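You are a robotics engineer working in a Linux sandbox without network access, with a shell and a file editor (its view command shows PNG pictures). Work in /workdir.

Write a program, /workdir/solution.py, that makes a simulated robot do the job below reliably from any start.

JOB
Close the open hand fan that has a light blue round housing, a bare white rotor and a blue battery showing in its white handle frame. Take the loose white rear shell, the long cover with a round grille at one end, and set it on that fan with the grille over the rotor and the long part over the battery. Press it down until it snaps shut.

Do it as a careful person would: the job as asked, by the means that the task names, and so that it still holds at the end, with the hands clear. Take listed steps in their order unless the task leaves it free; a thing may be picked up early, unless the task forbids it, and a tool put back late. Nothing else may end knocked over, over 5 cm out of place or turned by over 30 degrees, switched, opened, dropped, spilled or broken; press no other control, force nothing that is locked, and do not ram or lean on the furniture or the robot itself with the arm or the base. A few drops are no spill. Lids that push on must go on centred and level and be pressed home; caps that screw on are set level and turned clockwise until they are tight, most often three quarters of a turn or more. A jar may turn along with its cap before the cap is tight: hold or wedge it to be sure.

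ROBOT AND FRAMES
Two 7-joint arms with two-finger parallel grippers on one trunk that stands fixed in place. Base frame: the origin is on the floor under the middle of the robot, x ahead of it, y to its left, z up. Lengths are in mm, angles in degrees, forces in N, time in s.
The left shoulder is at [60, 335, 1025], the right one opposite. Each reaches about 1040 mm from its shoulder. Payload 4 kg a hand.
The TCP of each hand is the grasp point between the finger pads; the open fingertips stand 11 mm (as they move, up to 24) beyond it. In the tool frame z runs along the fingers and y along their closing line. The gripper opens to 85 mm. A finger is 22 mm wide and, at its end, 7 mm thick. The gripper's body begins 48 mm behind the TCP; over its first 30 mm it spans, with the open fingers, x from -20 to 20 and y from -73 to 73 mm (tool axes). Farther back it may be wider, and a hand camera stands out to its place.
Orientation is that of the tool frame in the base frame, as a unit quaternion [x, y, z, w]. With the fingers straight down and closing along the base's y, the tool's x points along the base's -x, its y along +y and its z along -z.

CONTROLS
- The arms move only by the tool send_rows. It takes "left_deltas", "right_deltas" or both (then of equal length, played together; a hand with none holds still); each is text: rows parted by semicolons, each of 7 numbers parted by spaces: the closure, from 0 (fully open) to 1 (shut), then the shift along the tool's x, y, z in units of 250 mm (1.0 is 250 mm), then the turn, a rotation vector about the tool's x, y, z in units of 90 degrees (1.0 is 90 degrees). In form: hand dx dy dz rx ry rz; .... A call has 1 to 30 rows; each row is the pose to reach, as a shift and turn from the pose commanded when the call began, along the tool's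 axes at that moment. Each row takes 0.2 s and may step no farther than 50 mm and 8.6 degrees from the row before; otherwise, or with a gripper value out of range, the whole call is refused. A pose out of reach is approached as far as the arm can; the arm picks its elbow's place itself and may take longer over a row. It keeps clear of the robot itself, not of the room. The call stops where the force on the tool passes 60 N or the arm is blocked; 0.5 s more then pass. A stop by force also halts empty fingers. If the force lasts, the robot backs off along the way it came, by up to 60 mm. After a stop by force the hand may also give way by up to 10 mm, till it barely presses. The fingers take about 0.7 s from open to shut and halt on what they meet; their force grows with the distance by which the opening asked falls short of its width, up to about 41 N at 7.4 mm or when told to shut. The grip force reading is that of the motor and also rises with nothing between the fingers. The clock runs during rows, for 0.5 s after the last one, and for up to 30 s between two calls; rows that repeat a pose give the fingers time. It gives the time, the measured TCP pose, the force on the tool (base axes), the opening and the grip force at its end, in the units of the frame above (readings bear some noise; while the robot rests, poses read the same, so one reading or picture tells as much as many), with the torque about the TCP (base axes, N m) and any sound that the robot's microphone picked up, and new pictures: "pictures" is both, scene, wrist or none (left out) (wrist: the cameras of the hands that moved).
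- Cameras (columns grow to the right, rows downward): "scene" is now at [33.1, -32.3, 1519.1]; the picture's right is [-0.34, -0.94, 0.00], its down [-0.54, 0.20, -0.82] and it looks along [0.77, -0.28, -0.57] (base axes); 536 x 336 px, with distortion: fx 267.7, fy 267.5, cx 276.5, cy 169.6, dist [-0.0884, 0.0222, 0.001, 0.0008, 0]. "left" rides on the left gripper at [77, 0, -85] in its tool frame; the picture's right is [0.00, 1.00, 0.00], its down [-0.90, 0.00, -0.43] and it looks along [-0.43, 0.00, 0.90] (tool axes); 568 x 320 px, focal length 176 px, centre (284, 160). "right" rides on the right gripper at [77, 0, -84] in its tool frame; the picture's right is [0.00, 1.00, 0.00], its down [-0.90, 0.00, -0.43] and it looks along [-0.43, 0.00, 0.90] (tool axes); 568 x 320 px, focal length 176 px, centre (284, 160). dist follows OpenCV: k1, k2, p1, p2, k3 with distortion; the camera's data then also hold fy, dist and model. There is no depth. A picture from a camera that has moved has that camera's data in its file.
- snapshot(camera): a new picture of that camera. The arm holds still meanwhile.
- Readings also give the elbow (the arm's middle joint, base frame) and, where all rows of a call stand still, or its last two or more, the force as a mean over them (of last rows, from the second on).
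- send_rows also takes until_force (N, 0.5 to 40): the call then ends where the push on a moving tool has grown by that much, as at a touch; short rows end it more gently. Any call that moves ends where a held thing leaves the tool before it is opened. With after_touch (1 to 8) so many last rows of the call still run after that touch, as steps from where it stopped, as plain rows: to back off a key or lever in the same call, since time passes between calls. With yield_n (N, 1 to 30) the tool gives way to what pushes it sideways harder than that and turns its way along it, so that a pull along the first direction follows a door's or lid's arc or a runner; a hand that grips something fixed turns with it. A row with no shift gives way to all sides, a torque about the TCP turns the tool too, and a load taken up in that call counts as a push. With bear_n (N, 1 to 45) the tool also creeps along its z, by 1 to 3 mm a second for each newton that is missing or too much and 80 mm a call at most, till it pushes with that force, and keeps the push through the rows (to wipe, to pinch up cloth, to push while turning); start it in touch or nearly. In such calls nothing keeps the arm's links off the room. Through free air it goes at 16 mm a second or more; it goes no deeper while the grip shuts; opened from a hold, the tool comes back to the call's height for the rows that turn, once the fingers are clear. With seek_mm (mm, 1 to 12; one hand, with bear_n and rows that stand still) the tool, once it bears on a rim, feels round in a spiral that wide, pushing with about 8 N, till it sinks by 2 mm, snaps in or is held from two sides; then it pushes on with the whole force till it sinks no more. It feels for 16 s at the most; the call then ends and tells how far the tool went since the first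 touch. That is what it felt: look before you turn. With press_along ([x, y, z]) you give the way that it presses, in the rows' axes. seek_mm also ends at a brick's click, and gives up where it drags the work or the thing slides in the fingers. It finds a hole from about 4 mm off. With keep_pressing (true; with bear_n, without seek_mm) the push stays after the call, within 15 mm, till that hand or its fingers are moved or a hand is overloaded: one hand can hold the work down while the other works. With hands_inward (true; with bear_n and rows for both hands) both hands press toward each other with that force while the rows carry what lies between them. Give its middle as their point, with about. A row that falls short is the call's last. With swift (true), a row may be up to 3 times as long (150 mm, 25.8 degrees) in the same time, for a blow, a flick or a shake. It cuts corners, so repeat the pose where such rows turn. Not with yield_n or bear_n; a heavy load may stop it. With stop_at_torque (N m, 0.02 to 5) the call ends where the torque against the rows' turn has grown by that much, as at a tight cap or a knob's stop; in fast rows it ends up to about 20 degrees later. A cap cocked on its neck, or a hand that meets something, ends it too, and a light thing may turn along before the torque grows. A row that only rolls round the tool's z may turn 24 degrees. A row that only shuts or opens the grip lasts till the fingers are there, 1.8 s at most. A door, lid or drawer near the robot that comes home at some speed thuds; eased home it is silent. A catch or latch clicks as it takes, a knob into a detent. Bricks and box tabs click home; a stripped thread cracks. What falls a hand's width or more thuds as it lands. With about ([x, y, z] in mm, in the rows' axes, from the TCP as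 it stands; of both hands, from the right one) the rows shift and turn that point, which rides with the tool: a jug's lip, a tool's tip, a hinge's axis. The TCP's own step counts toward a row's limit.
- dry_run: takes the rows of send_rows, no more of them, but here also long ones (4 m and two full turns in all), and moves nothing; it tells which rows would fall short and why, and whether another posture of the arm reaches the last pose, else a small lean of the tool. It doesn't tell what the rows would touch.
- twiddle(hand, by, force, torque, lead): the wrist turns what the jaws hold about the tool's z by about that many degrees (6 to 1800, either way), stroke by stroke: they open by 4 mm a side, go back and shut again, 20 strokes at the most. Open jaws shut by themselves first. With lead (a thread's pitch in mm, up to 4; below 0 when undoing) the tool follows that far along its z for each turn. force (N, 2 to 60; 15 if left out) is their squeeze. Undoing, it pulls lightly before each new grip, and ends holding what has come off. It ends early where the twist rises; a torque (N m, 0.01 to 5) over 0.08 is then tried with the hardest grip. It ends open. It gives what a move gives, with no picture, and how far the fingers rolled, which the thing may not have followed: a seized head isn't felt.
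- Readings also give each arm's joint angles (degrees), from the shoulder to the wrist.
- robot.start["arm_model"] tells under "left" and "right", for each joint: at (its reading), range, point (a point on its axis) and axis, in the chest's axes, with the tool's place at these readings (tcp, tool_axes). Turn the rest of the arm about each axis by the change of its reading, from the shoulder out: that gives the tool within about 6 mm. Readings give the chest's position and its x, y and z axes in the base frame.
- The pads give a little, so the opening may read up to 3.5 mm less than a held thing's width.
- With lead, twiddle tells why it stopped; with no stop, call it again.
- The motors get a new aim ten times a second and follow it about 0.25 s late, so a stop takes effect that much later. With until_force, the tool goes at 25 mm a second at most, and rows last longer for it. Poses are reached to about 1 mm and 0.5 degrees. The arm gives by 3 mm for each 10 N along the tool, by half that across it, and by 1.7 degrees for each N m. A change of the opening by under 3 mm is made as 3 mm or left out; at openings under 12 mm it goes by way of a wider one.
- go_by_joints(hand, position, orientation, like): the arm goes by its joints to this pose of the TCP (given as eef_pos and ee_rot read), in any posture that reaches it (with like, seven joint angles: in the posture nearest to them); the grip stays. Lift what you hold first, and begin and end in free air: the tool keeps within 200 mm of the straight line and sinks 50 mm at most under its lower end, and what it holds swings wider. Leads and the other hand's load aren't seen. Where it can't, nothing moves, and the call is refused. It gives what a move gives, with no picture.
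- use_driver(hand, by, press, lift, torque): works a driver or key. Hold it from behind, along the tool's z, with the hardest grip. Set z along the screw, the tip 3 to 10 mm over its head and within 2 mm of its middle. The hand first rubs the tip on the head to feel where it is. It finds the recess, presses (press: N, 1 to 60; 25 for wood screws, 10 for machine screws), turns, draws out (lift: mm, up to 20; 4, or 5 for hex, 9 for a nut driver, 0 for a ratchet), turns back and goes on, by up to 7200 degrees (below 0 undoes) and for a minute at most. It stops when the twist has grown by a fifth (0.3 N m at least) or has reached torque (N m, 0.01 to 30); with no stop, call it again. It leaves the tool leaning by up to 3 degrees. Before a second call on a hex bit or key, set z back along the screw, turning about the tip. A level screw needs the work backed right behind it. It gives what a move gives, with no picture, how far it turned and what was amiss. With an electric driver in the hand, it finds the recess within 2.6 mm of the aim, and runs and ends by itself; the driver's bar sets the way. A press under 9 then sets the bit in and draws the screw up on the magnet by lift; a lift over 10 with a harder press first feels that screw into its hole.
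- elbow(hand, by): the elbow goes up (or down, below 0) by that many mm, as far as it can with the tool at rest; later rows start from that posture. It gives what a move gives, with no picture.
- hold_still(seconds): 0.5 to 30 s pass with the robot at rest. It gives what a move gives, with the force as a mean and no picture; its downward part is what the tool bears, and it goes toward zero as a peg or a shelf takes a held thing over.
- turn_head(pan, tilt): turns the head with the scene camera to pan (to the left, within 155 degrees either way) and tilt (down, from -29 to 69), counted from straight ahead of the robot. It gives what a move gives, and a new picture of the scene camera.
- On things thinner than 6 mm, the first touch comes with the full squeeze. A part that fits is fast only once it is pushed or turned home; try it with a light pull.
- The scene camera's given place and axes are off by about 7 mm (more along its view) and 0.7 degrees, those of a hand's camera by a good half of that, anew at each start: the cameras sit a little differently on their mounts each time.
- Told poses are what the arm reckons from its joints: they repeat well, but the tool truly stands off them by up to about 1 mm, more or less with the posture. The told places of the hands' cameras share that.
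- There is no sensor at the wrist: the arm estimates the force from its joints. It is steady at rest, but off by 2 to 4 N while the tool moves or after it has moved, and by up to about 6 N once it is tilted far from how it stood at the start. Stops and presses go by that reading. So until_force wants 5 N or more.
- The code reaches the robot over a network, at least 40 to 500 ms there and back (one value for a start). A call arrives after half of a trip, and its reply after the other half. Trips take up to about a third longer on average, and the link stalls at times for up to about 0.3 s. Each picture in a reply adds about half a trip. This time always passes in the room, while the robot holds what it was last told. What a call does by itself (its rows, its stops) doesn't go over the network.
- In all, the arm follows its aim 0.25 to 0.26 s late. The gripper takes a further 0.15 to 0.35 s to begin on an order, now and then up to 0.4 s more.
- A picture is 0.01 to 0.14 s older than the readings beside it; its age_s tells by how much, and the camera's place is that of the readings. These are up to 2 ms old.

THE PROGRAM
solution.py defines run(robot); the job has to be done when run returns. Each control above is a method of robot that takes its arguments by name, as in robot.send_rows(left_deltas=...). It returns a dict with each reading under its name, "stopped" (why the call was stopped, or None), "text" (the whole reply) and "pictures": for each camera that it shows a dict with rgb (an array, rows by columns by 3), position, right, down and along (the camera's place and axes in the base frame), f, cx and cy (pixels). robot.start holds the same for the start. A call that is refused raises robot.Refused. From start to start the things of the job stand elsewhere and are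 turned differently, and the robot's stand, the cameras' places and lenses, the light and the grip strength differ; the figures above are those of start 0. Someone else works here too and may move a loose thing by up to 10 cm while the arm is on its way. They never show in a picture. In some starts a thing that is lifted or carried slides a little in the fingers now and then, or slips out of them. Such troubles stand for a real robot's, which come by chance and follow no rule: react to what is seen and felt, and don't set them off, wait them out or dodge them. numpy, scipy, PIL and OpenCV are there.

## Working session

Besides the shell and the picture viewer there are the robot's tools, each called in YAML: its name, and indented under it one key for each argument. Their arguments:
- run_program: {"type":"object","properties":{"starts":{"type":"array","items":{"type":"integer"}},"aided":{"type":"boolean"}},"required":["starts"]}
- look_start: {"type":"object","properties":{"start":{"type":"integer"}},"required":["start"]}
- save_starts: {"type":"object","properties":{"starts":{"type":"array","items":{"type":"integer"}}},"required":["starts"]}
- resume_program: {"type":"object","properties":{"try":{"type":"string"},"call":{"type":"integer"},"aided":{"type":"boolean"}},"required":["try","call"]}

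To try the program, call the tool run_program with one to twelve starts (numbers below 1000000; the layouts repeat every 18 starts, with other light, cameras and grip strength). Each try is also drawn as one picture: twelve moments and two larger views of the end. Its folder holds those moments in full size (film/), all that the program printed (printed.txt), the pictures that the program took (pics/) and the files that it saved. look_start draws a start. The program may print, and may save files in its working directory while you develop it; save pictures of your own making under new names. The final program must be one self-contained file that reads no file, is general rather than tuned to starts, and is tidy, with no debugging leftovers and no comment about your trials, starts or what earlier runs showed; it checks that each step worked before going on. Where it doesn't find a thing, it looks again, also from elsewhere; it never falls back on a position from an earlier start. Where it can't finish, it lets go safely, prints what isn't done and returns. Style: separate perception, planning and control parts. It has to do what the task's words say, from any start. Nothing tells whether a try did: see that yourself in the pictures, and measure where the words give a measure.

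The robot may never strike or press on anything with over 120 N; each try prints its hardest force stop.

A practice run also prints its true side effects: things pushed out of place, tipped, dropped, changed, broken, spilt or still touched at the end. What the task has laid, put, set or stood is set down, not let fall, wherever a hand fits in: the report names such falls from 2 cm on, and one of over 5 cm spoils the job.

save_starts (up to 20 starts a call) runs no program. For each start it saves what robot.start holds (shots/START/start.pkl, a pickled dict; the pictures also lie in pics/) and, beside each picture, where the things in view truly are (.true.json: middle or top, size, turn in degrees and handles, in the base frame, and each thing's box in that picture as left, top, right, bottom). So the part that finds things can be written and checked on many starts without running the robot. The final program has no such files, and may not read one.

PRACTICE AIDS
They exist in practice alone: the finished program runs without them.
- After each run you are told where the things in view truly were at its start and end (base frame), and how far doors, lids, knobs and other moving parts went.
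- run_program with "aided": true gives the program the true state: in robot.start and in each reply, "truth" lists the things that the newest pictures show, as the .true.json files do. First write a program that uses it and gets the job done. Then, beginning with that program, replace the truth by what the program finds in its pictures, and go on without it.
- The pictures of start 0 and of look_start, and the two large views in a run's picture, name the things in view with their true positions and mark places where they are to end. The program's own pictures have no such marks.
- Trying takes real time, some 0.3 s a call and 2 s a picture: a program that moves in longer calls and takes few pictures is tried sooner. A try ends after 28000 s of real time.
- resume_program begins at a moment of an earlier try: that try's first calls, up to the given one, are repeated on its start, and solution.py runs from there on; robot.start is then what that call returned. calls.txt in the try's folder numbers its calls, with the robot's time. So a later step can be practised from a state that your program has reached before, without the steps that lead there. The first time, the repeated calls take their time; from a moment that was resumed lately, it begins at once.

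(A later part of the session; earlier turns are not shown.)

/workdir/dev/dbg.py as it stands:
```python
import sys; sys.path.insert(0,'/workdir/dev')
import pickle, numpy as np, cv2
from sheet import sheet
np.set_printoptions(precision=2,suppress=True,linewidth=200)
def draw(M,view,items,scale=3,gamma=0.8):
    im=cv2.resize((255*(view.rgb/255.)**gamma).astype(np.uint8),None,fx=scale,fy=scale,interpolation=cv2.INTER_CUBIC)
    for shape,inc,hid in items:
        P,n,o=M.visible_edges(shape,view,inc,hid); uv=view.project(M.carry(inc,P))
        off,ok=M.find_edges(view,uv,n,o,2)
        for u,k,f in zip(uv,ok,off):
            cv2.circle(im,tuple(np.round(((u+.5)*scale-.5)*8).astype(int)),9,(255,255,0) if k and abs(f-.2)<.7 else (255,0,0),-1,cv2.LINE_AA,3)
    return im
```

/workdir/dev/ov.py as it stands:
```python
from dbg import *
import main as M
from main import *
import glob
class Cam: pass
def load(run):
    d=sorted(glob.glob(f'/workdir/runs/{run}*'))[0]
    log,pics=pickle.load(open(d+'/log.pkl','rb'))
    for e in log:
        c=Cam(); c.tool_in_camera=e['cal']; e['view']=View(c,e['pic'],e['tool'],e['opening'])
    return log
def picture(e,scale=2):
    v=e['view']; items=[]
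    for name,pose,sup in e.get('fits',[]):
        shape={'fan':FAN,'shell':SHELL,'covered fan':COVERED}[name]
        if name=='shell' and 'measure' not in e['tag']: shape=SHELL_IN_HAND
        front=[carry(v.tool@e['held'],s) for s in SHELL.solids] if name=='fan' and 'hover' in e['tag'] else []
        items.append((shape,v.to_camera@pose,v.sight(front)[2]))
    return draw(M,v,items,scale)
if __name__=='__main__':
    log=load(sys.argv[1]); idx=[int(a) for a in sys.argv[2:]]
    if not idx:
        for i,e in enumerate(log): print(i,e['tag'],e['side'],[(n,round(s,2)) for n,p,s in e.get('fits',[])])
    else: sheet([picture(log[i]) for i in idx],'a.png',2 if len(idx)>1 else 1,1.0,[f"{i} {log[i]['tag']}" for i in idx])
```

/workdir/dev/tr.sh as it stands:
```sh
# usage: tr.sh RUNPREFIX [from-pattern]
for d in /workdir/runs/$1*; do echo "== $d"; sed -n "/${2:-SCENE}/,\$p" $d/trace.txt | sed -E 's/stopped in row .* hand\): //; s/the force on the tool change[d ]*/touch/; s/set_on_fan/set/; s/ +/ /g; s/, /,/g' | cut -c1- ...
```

run_program:
  starts: [4,5,6,7,8,9]
  aided: true

```text
start 4: the program ran to its end; ended at 71 s after 44 calls; force stops 0; side effects: none; picture: runs/026_start4/film.png
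truly, at the start (base frame, mm): handle frame middle [786.0, -72.0, 781.0], turned -88.0 degrees; rear shell middle [733.0, 120.0, 779.0], turned -90.0 degrees; driver lever middle [831.0, 303.0, 802.0], turned to -0.0 degrees (shut 0.0, open 7.0); electric screwdriver middle [822.0, 300.0, 778.0], turned -71.0 degrees
truly, at the end (base frame, mm): handle frame middle [788.0, -72.0, 781.0], turned -87.0 degrees; rear shell middle [788.0, -72.0, 793.0], turned -87.0 degrees; fan rotor middle [838.0, -69.0, 796.0], turned to 1.2 degrees (shut 0.0, open 360.0); battery cell middle [753.0, -74.0, 777.0], turned -87.0 degrees; open hand fan middle [840.0, -69.0, 776.0], turned -87.0 degrees; packed fan box middle [796.0, -255.0, 799.0], turned -90.0 degrees; charger switch middle [969.0, -112.0, 787.0], turned to -0.0 degrees (shut 0.0, open 20.0); cell charger middle [995.0, -90.0, 780.0], turned -90.0 degrees; rubber stamp middle [956.0, -235.0, 798.0], turned -90.0 degrees; empty fan box middle [796.0, -365.0, 799.0], turned -90.0 degrees; cell charger cord middle [1066.0, -50.0, 769.0]; second left small parts cabinet drawer middle [1075.0, -235.0, 935.0], slid to 0.0 (shut 0.0, open 125.0); top left small parts cabinet drawer middle [1075.0, -235.0, 1008.0], slid to 0.0 (shut 0.0, open 125.0); box lid middle [796.0, -411.0, 881.0], turned to 100.0 degrees (shut 0.0, open 170.0); third left small parts cabinet drawer middle [1075.0, -235.0, 862.0], slid to 0.0 (shut 0.0, open 125.0); cell charger plug middle [1112.0, -10.0, 830.0], turned -90.0 degrees
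truly, parts that move: driver lever turns from 0 (shut) to 7 (open) degrees: -0 at the start, -0 to -0 on the way, -0 at the end; fan rotor turns from 0 (shut) to 360 (open) degrees: 0 at the start, 0 to 1.2 on the way, 1.2 at the end; box lid turns from 0 (shut) to 170 (open) degrees: 100 at the start, 100 to 100 on the way, 100 at the end; top left small parts cabinet drawer slides from 0 (shut) to 125 (open) mm: 0 at the start, 0 to 0 on the way, 0 at the end; second left small parts cabinet drawer slides from 0 (shut) to 125 (open) mm: 0 at the start, 0 to 0 on the way, 0 at the end; third left small parts cabinet drawer slides from 0 (shut) to 125 (open) mm: 0 at the start, 0 to 0 on the way, 0 at the end; top second small parts cabinet drawer slides from 0 (shut) to 125 (open) mm: 0 at the start, 0 to 0 on the way, 0 at the end; charger switch turns from 0 (shut) to 20 (open) degrees: -0 at the start, -0 to -0 on the way, -0 at the end
The shell has snapped shut on the fan.

start 5: the program ran to its end; ended at 87 s after 44 calls; force stops 0; side effects: none; picture: runs/026_start5/film.png
truly, at the start (base frame, mm): handle frame middle [786.0, -72.0, 781.0], turned -88.0 degrees; rear shell middle [733.0, 120.0, 779.0], turned -90.0 degrees; box lid middle [775.0, -365.0, 881.0], turned to 100.0 degrees (shut 0.0, open 170.0)
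truly, at the end (base frame, mm): handle frame middle [789.0, -71.0, 781.0], turned -89.0 degrees; rear shell middle [789.0, -71.0, 793.0], turned -89.0 degrees; fan rotor middle [839.0, -70.0, 796.0], turned to 0.1 degrees (shut 0.0, open 360.0); battery cell middle [754.0, -72.0, 777.0], turned -89.0 degrees; open hand fan middle [842.0, -70.0, 776.0], turned -89.0 degrees; packed fan box middle [775.0, -209.0, 799.0], turned -90.0 degrees; charger switch middle [969.0, -112.0, 787.0], turned to -0.0 degrees (shut 0.0, open 20.0); rubber stamp middle [935.0, -189.0, 798.0], turned -90.0 degrees; cell charger middle [995.0, -90.0, 780.0], turned -90.0 degrees; empty fan box middle [775.0, -319.0, 799.0], turned -90.0 degrees; box lid middle [775.0, -365.0, 881.0], turned to 100.0 degrees (shut 0.0, open 170.0); second left small parts cabinet drawer middle [1075.0, -235.0, 935.0], slid to 0.0 (shut 0.0, open 125.0); cell charger cord middle [1066.0, -50.0, 769.0]; top left small parts cabinet drawer middle [1075.0, -235.0, 1008.0], slid to 0.0 (shut 0.0, open 125.0); third left small parts cabinet drawer middle [1075.0, -235.0, 862.0], slid to 0.0 (shut 0.0, open 125.0); cell charger plug middle [1112.0, -10.0, 830.0], turned -90.0 degrees
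truly, parts that move: box lid turns from 0 (shut) to 170 (open) degrees: 100 at the start, 100 to 100 on the way, 100 at the end; driver lever turns from 0 (shut) to 7 (open) degrees: -0 at the start, -0 to -0 on the way, -0 at the end; fan rotor turns from 0 (shut) to 360 (open) degrees: 0 at the start, 0 to 0.1 on the way, 0.1 at the end; charger switch turns from 0 (shut) to 20 (open) degrees: -0 at the start, -0 to -0 on the way, -0 at the end; top left small parts cabinet drawer slides from 0 (shut) to 125 (open) mm: 0 at the start, 0 to 0 on the way, 0 at the end; second left small parts cabinet drawer slides from 0 (shut) to 125 (open) mm: 0 at the start, 0 to 0 on the way, 0 at the end; third left small parts cabinet drawer slides from 0 (shut) to 125 (open) mm: 0 at the start, 0 to 0 on the way, 0 at the end; fan button slides from 0 (shut) to 1 (open) mm: -0 at the start, -0 to -0 on the way, -0 at the end
The shell has snapped shut on the fan.

start 6: the program ran to its end; ended at 78 s after 44 calls; force stops 0; side effects: none; picture: runs/026_start6/film.png
truly, at the start (base frame, mm): handle frame middle [786.0, -72.0, 781.0], turned -88.0 degrees; rear shell middle [733.0, 120.0, 779.0], turned -90.0 degrees; driver lever middle [831.0, 303.0, 802.0], turned to -0.0 degrees (shut 0.0, open 7.0); electric screwdriver middle [822.0, 300.0, 778.0], turned -71.0 degrees
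truly, at the end (base frame, mm): handle frame middle [789.0, -71.0, 781.0], turned -88.0 degrees; rear shell middle [788.0, -71.0, 793.0], turned -88.0 degrees; fan rotor middle [838.0, -69.0, 796.0], turned to 0.5 degrees (shut 0.0, open 360.0); battery cell middle [754.0, -72.0, 777.0], turned -88.0 degrees; open hand fan middle [841.0, -69.0, 776.0], turned -88.0 degrees; packed fan box middle [815.0, -255.0, 799.0], turned -90.0 degrees; charger switch middle [969.0, -112.0, 787.0], turned to -0.0 degrees (shut 0.0, open 20.0); cell charger middle [995.0, -90.0, 780.0], turned -90.0 degrees; rubber stamp middle [975.0, -235.0, 798.0], turned -90.0 degrees; empty fan box middle [815.0, -365.0, 799.0], turned -90.0 degrees; second left small parts cabinet drawer middle [1075.0, -234.0, 935.0], slid to 0.0 (shut 0.0, open 125.0); cell charger cord middle [1066.0, -50.0, 769.0]; top left small parts cabinet drawer middle [1075.0, -234.0, 1008.0], slid to 0.0 (shut 0.0, open 125.0); third left small parts cabinet drawer middle [1075.0, -234.0, 862.0], slid to 0.0 (shut 0.0, open 125.0); cell charger plug middle [1112.0, -10.0, 830.0], turned -90.0 degrees; box lid middle [815.0, -411.0, 881.0], turned to 100.0 degrees (shut 0.0, open 170.0)
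truly, parts that move: driver lever turns from 0 (shut) to 7 (open) degrees: -0 at the start, -0 to -0 on the way, -0 at the end; fan rotor turns from 0 (shut) to 360 (open) degrees: 0 at the start, 0 to 1.3 on the way, 0.5 at the end; box lid turns from 0 (shut) to 170 (open) degrees: 100 at the start, 100 to 100 on the way, 100 at the end; top left small parts cabinet drawer slides from 0 (shut) to 125 (open) mm: 0 at the start, 0 to 0 on the way, 0 at the end; second left small parts cabinet drawer slides from 0 (shut) to 125 (open) mm: 0 at the start, 0 to 0 on the way, 0 at the end; third left small parts cabinet drawer slides from 0 (shut) to 125 (open) mm: 0 at the start, 0 to 0 on the way, 0 at the end; top second small parts cabinet drawer slides from 0 (shut) to 125 (open) mm: 0 at the start, 0 to 0 on the way, 0 at the end; charger switch turns from 0 (shut) to 20 (open) degrees: -0 at the start, -0 to -0 on the way, -0 at the end
The shell has snapped shut on the fan.

start 7: the program ran to its end; ended at 115 s after 78 calls; force stops 0; side effects: none; picture: runs/026_start7/film.png
truly, at the start (base frame, mm): handle frame middle [786.0, -22.0, 781.0], turned -88.0 degrees; box lid middle [775.0, -313.0, 881.0], turned to 100.0 degrees (shut 0.0, open 170.0); packed fan box middle [775.0, -157.0, 799.0], turned -90.0 degrees; empty fan box middle [775.0, -267.0, 799.0], turned -90.0 degrees; battery cell middle [751.0, -23.0, 777.0], turned -88.0 degrees; rear shell middle [733.0, 170.0, 779.0], turned -90.0 degrees; fan rotor middle [836.0, -20.0, 796.0], turned to 0.0 degrees (shut 0.0, open 360.0)
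truly, at the end (base frame, mm): handle frame middle [787.0, -24.0, 781.0], turned -89.0 degrees; box lid middle [775.0, -313.0, 881.0], turned to 100.0 degrees (shut 0.0, open 170.0); rear shell middle [787.0, -29.0, 796.0], turned -83.0 degrees; packed fan box middle [775.0, -157.0, 799.0], turned -90.0 degrees; empty fan box middle [775.0, -267.0, 799.0], turned -90.0 degrees; wiping cloth middle [741.0, -463.0, 763.0], its own corners [[663.0, -389.0, 767.0], [669.0, -536.0, 763.0], [816.0, -534.0, 764.0], [810.0, -386.0, 763.0]], 100% lying open; fan rotor middle [837.0, -23.0, 796.0], turned to 0.1 degrees (shut 0.0, open 360.0); open hand fan middle [839.0, -23.0, 776.0], turned -89.0 degrees; ink pad middle [900.0, -470.0, 768.0], turned -90.0 degrees; rubber stamp middle [935.0, -137.0, 798.0], turned -90.0 degrees; charger switch middle [969.0, -62.0, 787.0], turned to -0.0 degrees (shut 0.0, open 20.0); top third small parts cabinet drawer middle [1075.0, -379.0, 1008.0], slid to 0.0 (shut 0.0, open 125.0); cell charger middle [995.0, -40.0, 780.0], turned -90.0 degrees; second third small parts cabinet drawer middle [1075.0, -379.0, 935.0], slid to 0.0 (shut 0.0, open 125.0); top right small parts cabinet drawer middle [1075.0, -476.0, 1008.0], slid to 0.0 (shut 0.0, open 125.0); top second small parts cabinet drawer middle [1075.0, -282.0, 1008.0], slid to 0.0 (shut 0.0, open 125.0)
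truly, parts that move: box lid turns from 0 (shut) to 170 (open) degrees: 100 at the start, 100 to 100 on the way, 100 at the end; fan rotor turns from 0 (shut) to 360 (open) degrees: 0 at the start, 0 to 0.1 on the way, 0.1 at the end; charger switch turns from 0 (shut) to 20 (open) degrees: -0 at the start, -0 to -0 on the way, -0 at the end; top left small parts cabinet drawer slides from 0 (shut) to 125 (open) mm: 0 at the start, 0 to 0 on the way, 0 at the end; second left small parts cabinet drawer slides from 0 (shut) to 125 (open) mm: 0 at the start, 0 to 0 on the way, 0 at the end; top second small parts cabinet drawer slides from 0 (shut) to 125 (open) mm: 0 at the start, 0 to 0 on the way, 0 at the end; third left small parts cabinet drawer slides from 0 (shut) to 125 (open) mm: 0 at the start, 0 to 0 on the way, 0 at the end; driver lever turns from 0 (shut) to 7 (open) degrees: -0 at the start, -0 to -0 on the way, -0 at the end
Setback: the shell does not lie in line with the fan.
Setback: the fan was not found.
Setback: the fan was not found.
Not done: the fan is not closed.

start 8: the program ran to its end; ended at 73 s after 45 calls; force stops 0; side effects: none; picture: runs/026_start8/film.png
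truly, at the start (base frame, mm): handle frame middle [786.0, -72.0, 781.0], turned -88.0 degrees; rear shell middle [733.0, 120.0, 779.0], turned -90.0 degrees; driver lever middle [831.0, 303.0, 802.0], turned to -0.0 degrees (shut 0.0, open 7.0); electric screwdriver middle [822.0, 300.0, 778.0], turned -71.0 degrees; packed fan box middle [775.0, -217.0, 799.0], turned -90.0 degrees; battery cell middle [751.0, -73.0, 777.0], turned -88.0 degrees; box lid middle [775.0, -373.0, 881.0], turned to 100.0 degrees (shut 0.0, open 170.0)
truly, at the end (base frame, mm): handle frame middle [790.0, -70.0, 781.0], turned -89.0 degrees; rear shell middle [790.0, -70.0, 793.0], turned -89.0 degrees; fan rotor middle [840.0, -69.0, 796.0], turned to 0.5 degrees (shut 0.0, open 360.0); battery cell middle [755.0, -71.0, 777.0], turned -89.0 degrees; open hand fan middle [843.0, -69.0, 776.0], turned -89.0 degrees; packed fan box middle [775.0, -217.0, 799.0], turned -90.0 degrees; charger switch middle [969.0, -112.0, 787.0], turned to -0.0 degrees (shut 0.0, open 20.0); rubber stamp middle [935.0, -197.0, 798.0], turned -90.0 degrees; cell charger middle [995.0, -90.0, 780.0], turned -90.0 degrees; empty fan box middle [775.0, -327.0, 799.0], turned -90.0 degrees; box lid middle [775.0, -373.0, 881.0], turned to 100.0 degrees (shut 0.0, open 170.0); cell charger cord middle [1066.0, -50.0, 769.0]; second left small parts cabinet drawer middle [1075.0, -234.0, 935.0], slid to 0.0 (shut 0.0, open 125.0); cell charger plug middle [1112.0, -10.0, 830.0], turned -90.0 degrees; third left small parts cabinet drawer middle [1075.0, -234.0, 862.0], slid to 0.0 (shut 0.0, open 125.0); air speed tester middle [1053.0, 142.0, 778.0], turned -90.0 degrees
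truly, parts that move: driver lever turns from 0 (shut) to 7 (open) degrees: -0 at the start, -0 to -0 on the way, -0 at the end; box lid turns from 0 (shut) to 170 (open) degrees: 100 at the start, 100 to 100 on the way, 100 at the end; fan rotor turns from 0 (shut) to 360 (open) degrees: 0 at the start, 0 to 1 on the way, 0.5 at the end; top left small parts cabinet drawer slides from 0 (shut) to 125 (open) mm: 0 at the start, 0 to 0 on the way, 0 at the end; second left small parts cabinet drawer slides from 0 (shut) to 125 (open) mm: 0 at the start, 0 to 0 on the way, 0 at the end; third left small parts cabinet drawer slides from 0 (shut) to 125 (open) mm: 0 at the start, 0 to 0 on the way, 0 at the end; charger switch turns from 0 (shut) to 20 (open) degrees: -0 at the start, -0 to -0 on the way, -0 at the end; fan button slides from 0 (shut) to 1 (open) mm: -0 at the start, -0 to -0 on the way, -0 at the end
The shell has snapped shut on the fan.

start 9: the program ran to its end; ended at 91 s after 44 calls; force stops 0; side effects: none; picture: runs/026_start9/film.png
truly, at the start (base frame, mm): handle frame middle [786.0, -22.0, 781.0], turned -88.0 degrees; rear shell middle [733.0, 170.0, 779.0], turned -90.0 degrees; driver lever middle [831.0, 353.0, 802.0], turned to -0.0 degrees (shut 0.0, open 7.0); electric screwdriver middle [822.0, 350.0, 778.0], turned -71.0 degrees; packed fan box middle [741.0, -205.0, 799.0], turned -90.0 degrees; battery cell middle [751.0, -23.0, 777.0], turned -88.0 degrees; box lid middle [741.0, -361.0, 881.0], turned to 100.0 degrees (shut 0.0, open 170.0); empty fan box middle [741.0, -315.0, 799.0], turned -90.0 degrees
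truly, at the end (base frame, mm): handle frame middle [789.0, -21.0, 781.0], turned -89.0 degrees; rear shell middle [789.0, -21.0, 793.0], turned -88.0 degrees; fan rotor middle [839.0, -20.0, 796.0], turned to 0.1 degrees (shut 0.0, open 360.0); battery cell middle [755.0, -22.0, 777.0], turned -89.0 degrees; open hand fan middle [842.0, -20.0, 776.0], turned -89.0 degrees; packed fan box middle [741.0, -205.0, 799.0], turned -90.0 degrees; charger switch middle [969.0, -62.0, 787.0], turned to -0.0 degrees (shut 0.0, open 20.0); rubber stamp middle [901.0, -185.0, 798.0], turned -90.0 degrees; cell charger middle [995.0, -40.0, 780.0], turned -90.0 degrees; cell charger cord middle [1066.0, 0.0, 769.0]; second left small parts cabinet drawer middle [1075.0, -185.0, 935.0], slid to 0.0 (shut 0.0, open 125.0); empty fan box middle [741.0, -315.0, 799.0], turned -90.0 degrees; top left small parts cabinet drawer middle [1075.0, -185.0, 1008.0], slid to 0.0 (shut 0.0, open 125.0); third left small parts cabinet drawer middle [1075.0, -185.0, 862.0], slid to 0.0 (shut 0.0, open 125.0); cell charger plug middle [1112.0, 40.0, 830.0], turned -90.0 degrees; box lid middle [741.0, -361.0, 881.0], turned to 100.0 degrees (shut 0.0, open 170.0)
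truly, parts that move: driver lever turns from 0 (shut) to 7 (open) degrees: -0 at the start, -0 to -0 on the way, -0 at the end; box lid turns from 0 (shut) to 170 (open) degrees: 100 at the start, 100 to 100 on the way, 100 at the end; fan rotor turns from 0 (shut) to 360 (open) degrees: 0 at the start, 0 to 0.1 on the way, 0.1 at the end; charger switch turns from 0 (shut) to 20 (open) degrees: -0 at the start, -0 to -0 on the way, -0 at the end; top second small parts cabinet drawer slides from 0 (shut) to 125 (open) mm: 0 at the start, 0 to 0 on the way, 0 at the end; second second small parts cabinet drawer slides from 0 (shut) to 125 (open) mm: 0 at the start, 0 to 0 on the way, 0 at the end; top left small parts cabinet drawer slides from 0 (shut) to 125 (open) mm: 0 at the start, 0 to 0 on the way, 0 at the end; second left small parts cabinet drawer slides from 0 (shut) to 125 (open) mm: 0 at the start, 0 to 0 on the way, 0 at the end
The shell has snapped shut on the fan.
```

```bash
cd /workdir; sh dev/tr.sh 026_start7 | head -60
```

```text
== /workdir/runs/026_start7
SCENE [838. -21. 789.3 2. -6.7 -0. ] [785.6 170.3 770.4 -0.2 -6.3 0.1] Grip(side='left',sign=-1,lean=30) 4.46
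 8.1 r [ 499.5 -400.3 1050.5] F [ 1.7 -0.3 -0.8] o 85.1 0.2 frame[786,-22,781]2/7 shell[733,170,779]0/6
 10.1 measure l [795.6 -4.9 923.2] F [ 1.6 -0.2 -0.3] o 85.1 0.1 frame[786,-22,781]2/7 shell[733,170,779]0/6
 11.7 measure l [827.3 -17.7 857.5] F [1.3 0.5 0.2] o 85.1 0.1 frame[786,-22,781]2/7 shell[733,170,779]0/6
FIT measure fan [838.3 -21.2 789.7 2.2 -7.7 0.1] 0.95 
 13.3 pick l [826.9 -17. 917.5] F [ 1.1 0.8 -0.3] o 85.1 0.0 frame[786,-22,781]2/7 shell[733,170,779]0/6
 15.3 pick.measure l [744.7 187. 904.4] F [0.4 0.8 0.4] o 85.1 0.0 frame[786,-22,781]2/7 shell[733,170,779]0/6
 16.8 pick.measure l [774.3 175.3 837.6] F [-0.7 0.4 1.4] o 85.1 0.1 frame[786,-22,781]2/7 shell[733,170,779]0/6
FIT pick.measure shell [784.1 169.6 775.2 -0.2 -5.8 -0.1] 0.99 
 19.5 pick l [773.3 173.2 799.3] F [1.4 0.5 1.3] o 85.1 0.0 frame[786,-22,781]2/7 shell[733,170,779]0/6
FIT pick shell [784.1 169.5 774.9 -0. -6.4 -0.1] 0.93 
 21.9 pick l [-48.2 193. -7.4 -0.4 1.1 -2.1] F [-0.1 0.7 3.7] o 55.0 15.3 frame[786,-22,781]2/7 shell[733,170,779]0/6
 23.2 pick l [-46.7 193.1 6.5 -0.2 1.2 -2.1] F [-0.8 -0.3 1. ] o 55.0 15.2 frame[786,-22,781]2/7 shell[733,170,793]0/6
 24.8 set l [-40.3 193.4 47.9 -0.3 1.1 -2. ] F [ 0.7 -0.4 -0.2] o 55.0 15.4 frame[786,-22,781]2/7 shell[736,169,831]0/11
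 27.6 set.hover l [-1.4 -0.1 41.2 -0.3 0.3 -0.1] F [ 0.5 1.6 -0.5] o 55.0 15.1 frame[786,-22,781]2/7 shell[783,-25,828]2/12
FIT set.hover shell [835.9 -23.8 829.2 1.8 -12.5 -2.5] 0.71 [ 4.2 -2.3 -1.8 -2.4 -5.1 -0.3]
 28.8 set.hover l [-0.1 -0.3 30.9 -0.1 -0. 0.1] F [-0.4 -0.2 0.8] o 59.5 29.5 frame[786,-22,781]2/7 shell[780,-23,824]3/7
FIT set.hover shell [828.2 -19.9 822.5 0.5 -5. -0.2] 0.61 [-5.5 2.1 2.9 -0.4 2.7 -1.7]
FIT set.hover fan [838.2 -20.7 789.7 2.3 -7.7 0.1] 0.96 [-0.1 0.5 0. 0. -0. 0.2]
 30.7 set l [ 0.6 -3. 21. 4.3 0. -0.1] F [-0.3 1. 0.5] o 59.5 29.8 frame[786,-22,781]2/7 shell[789,-29,810]5/11
 37.0 set l [-0.4 0.2 7. -0.3 -0. -0. ] F [0.2 0. 1.4] o 59.5 37.4 frame[787,-20,781]-1/7 shell[788,-25,799]4/7
 39.0 set l [-1.5 0.3 6.3 -0.4 0.1 0.1] F [ 1.1 -0.1 5.6] o 59.5 37.7 frame[787,-20,780]-1/7 shell[787,-25,798]4/7
 41.0 set l [826.7 -18.5 820.3] F [-0.3 1.6 1.5] o 75.2 0.0 frame[787,-19,781]-1/7 shell[787,-25,797]5/5
 42.8 set l [826.2 -18.9 861.4] F [0.8 1.1 1.4] o 75.2 0.0 frame[787,-19,781]-1/7 shell[787,-25,797]5/5
 44.8 square_up l [730.5 -24.6 857.7] F [0.6 2. 2.1] o 60.5 0.0 frame[787,-19,781]-1/7 shell[787,-25,797]5/5
FIT square_up covered fan [837.5 -20.9 789.4 4.8 -4.6 -0.1] 0.64 [-0.7 -0.1 -0.2 0.1 3. 2.4]
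 48.5 square_up l [738.3 -30. 792. ] F [-0.1 0.2 1.7] o 60.5 0.0 frame[787,-19,781]-1/7 shell[787,-25,797]5/5
 54.5 square_up l [738.2 -29.7 792.5] F [0.6 0.3 1.1] o 43.5 38.7 frame[787,-23,781]1/8 shell[787,-28,797]7/6
 56.1 square_up l [738.2 -29.7 792.4] F [0.9 0.2 0.6] o 54.7 0.1 frame[787,-24,781]1/7 shell[787,-29,796]7/5
 57.9 square_up l [737.9 -29.9 838.4] F [ 0. 0.4 -1. ] o 54.7 0.1 frame[787,-24,781]1/7 shell[787,-29,796]7/5
Setback: the shell does not lie in line with the fan.
 59.8 withdraw l [738. -29.8 837.5] F [ 0.3 0.6 -0.1] o 85.1 0.1 frame[787,-24,781]1/7 shell[787,-29,796]7/5
 62.0 withdraw l [737.3 -30.3 960.7] F [0.8 0.5 0.5] o 85.1 0.1 frame[787,-24,781]1/7 shell[787,-29,796]7/5
 63.2 withdraw l [737.4 -30.1 960.8] F [0.7 0.5 0.4] o 85.1 0.0 frame[787,-24,781]1/7 shell[787,-29,796]7/5
 65.0 survey.look_from l [ 670.5 139.8 1020.8] F [2.5 1. 1.3] o 85.1 0.1 frame[787,-24,781]1/7 shell[787,-29,796]7/5
 67.3 survey.look_from r [ 669.8 -139.1 1018.7] F [1. 0.2 0. ] o 85.1 0.2 frame[787,-24,781]1/7 shell[787,-29,796]7/5
 69.3 survey.look_from l [ 729.3 220.7 1018.9] F [1. 1.7 1.1] o 85.1 0.1 frame[787,-24,781]1/7 shell[787,-29,796]7/5
 70.8 survey.look_from r [ 729.5 -80.6 1019.6] F [ 1.1 -0.5 0.7] o 85.1 0.0 frame[787,-24,781]1/7 shell[787,-29,796]7/5
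 73.3 survey.look_from r [ 599.8 -219.5 1019.9] F [1. 0.1 0.7] o 85.1 0.0 frame[787,-24,781]1/7 shell[787,-29,796]7/5
 75.1 survey.look_from l [ 600.4 79.1 1020.7] F [-0.1 2. 1.3] o 85.1 0.1 frame[787,-24,781]1/7 shell[787,-29,796]7/5
 78.0 survey.look_from l [ 668.7 381.1 1019.8] F [ 0.6 -1.1 0.8] o 85.1 0.1 frame[815,724,771]63/0 shell[787,-29,796]7/5
 80.6 survey.look_from r [ 666.2 68.6 1018.9] F [-0.2 -0.2 1.4] o 85.1 0.0 frame[787,-24,781]1/7 shell[787,-29,796]7/5
 84.6 survey.look_from r [ 670.8 -379.7 1020.4] F [0.6 0.1 1. ] o 85.1 0.0 frame[787,-24,781]1/7
 87.7 survey.look_from l [ 667.5 -69.1 1019.7] F [0.5 0.2 0.2] o 85.1 0.1 frame[787,-24,781]1/7 shell[787,-29,796]7/5
Setback: the fan was not found.
 90.8 survey.look_from l [ 670. 140.3 1019.5] F [0.6 1. 0.7] o 85.1 0.0 frame[787,-24,781]1/7 shell[787,-29,796]7/5
 93.0 survey.look_from r [ 669.4 -139.5 1020. ] F [ 1.8 -0.9 0.8] o 85.1 0.0 frame[787,-24,781]1/7 shell[787,-29,796]7/5
 94.8 survey.look_from l [ 730.1 220.3 1019.7] F [-0.2 1.3 1.6] o 85.1 0.0 frame[787,-24,781]1/7 shell[787,-29,796]7/5
 96.3 survey.look_from r [ 729.9 -80.3 1019.5] F [ 0.6 -1.9 0.2] o 85.1 0.1 frame[787,-24,781]1/7 shell[787,-29,796]7/5
 98.7 survey.look_from r [ 600.2 -220.2 1020.2] F [ 0.8 -0.4 1.9] o 85.1 0.0 frame[787,-24,781]1/7 shell[787,-29,796]7/5
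 100.5 survey.look_from l [ 599.9 79.3 1019.5] F [1.1 0.4 1.4] o 85.1 0.0 frame[787,-24,781]1/7 shell[787,-29,796]7/5
 104.0 survey.look_from l [ 670.8 379.6 1021. ] F [1.2 1.5 1.2] o 85.1 0.0 frame[815,724,771]63/0 shell[787,-29,796]7/5
 106.6 survey.look_from r [ 666.2 68.7 1018.8] F [-0.5 0. 2.4] o 85.1 0.0 frame[787,-24,781]1/7 shell[787,-29,796]7/5
 110.6 survey.look_from r [ 671.5 -379.9 1020.3] F [-0.1 1.3 0.8] o 85.1 0.0 frame[787,-24,781]1/7
 114.3 survey.look_from l [ 668.6 -68.5 1020.3] F [0.7 0.1 0.8] o 85.1 0.1 frame[787,-24,781]1/7 shell[787,-29,796]7/5
Setback: the fan was not found.
Not done: the fan is not closed.
```

View /workdir/runs/026_start7/film.png

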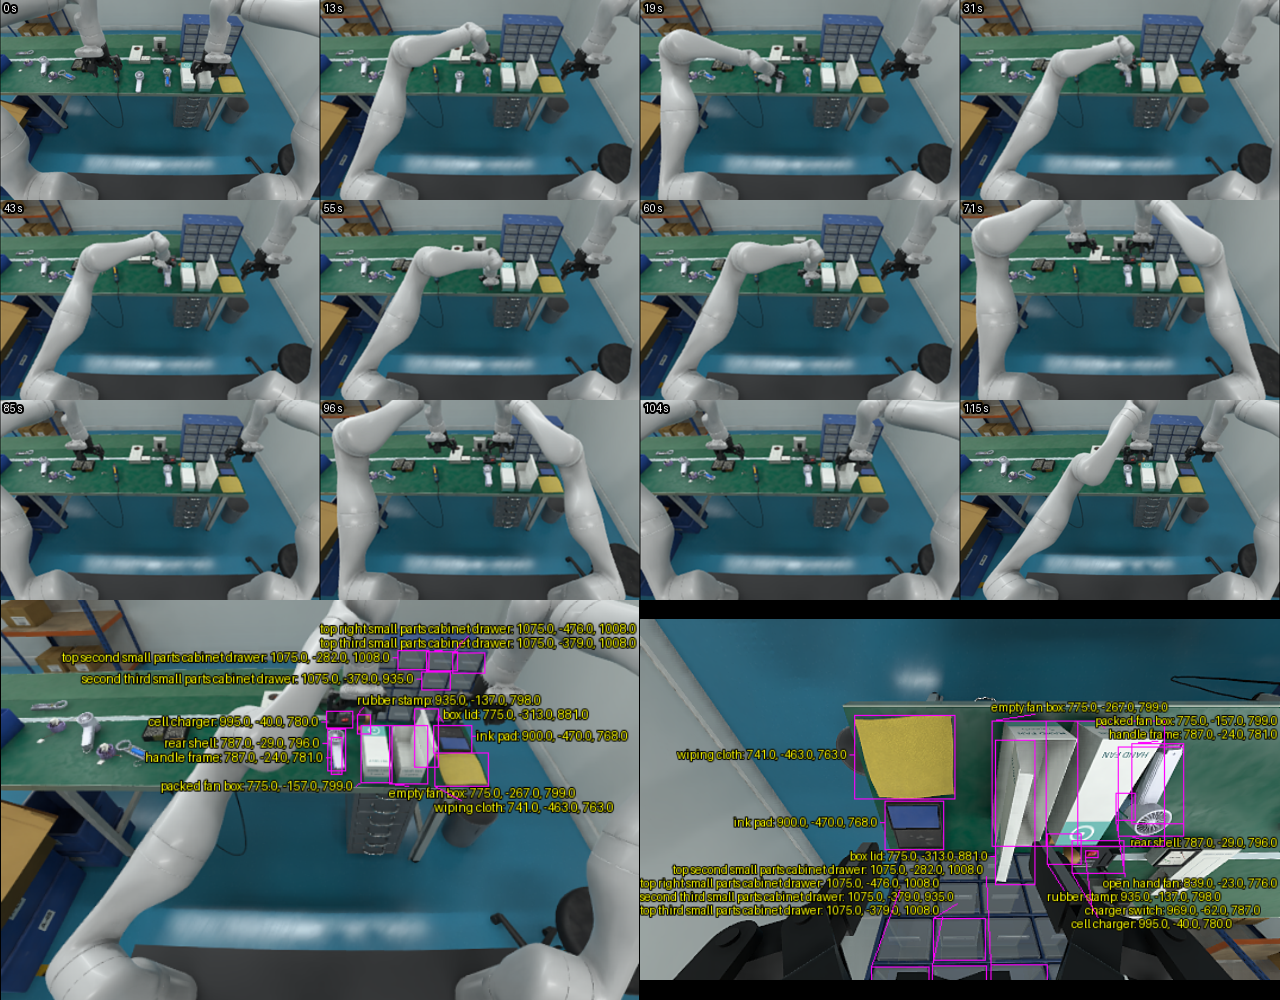

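```bash
cd /workdir/dev; python3 ov.py 026_start7 | head -12; python3 ov.py 026_start7 6 7 8 10
```

```text
0 survey.look_from left []
1 survey.look_from right []
2 measure left []
3 measure left [('fan', np.float64(0.95))]
4 pick.measure left []
5 pick.measure left [('shell', np.float64(0.99))]
6 pick left [('shell', np.float64(0.93))]
7 set_on_fan.hover left [('shell', np.float64(0.71))]
8 set_on_fan.hover left [('shell', np.float64(0.61)), ('fan', np.float64(0.96))]
9 square_up left []
10 square_up left [('covered fan', np.float64(0.64))]
11 survey.look_from left []
```

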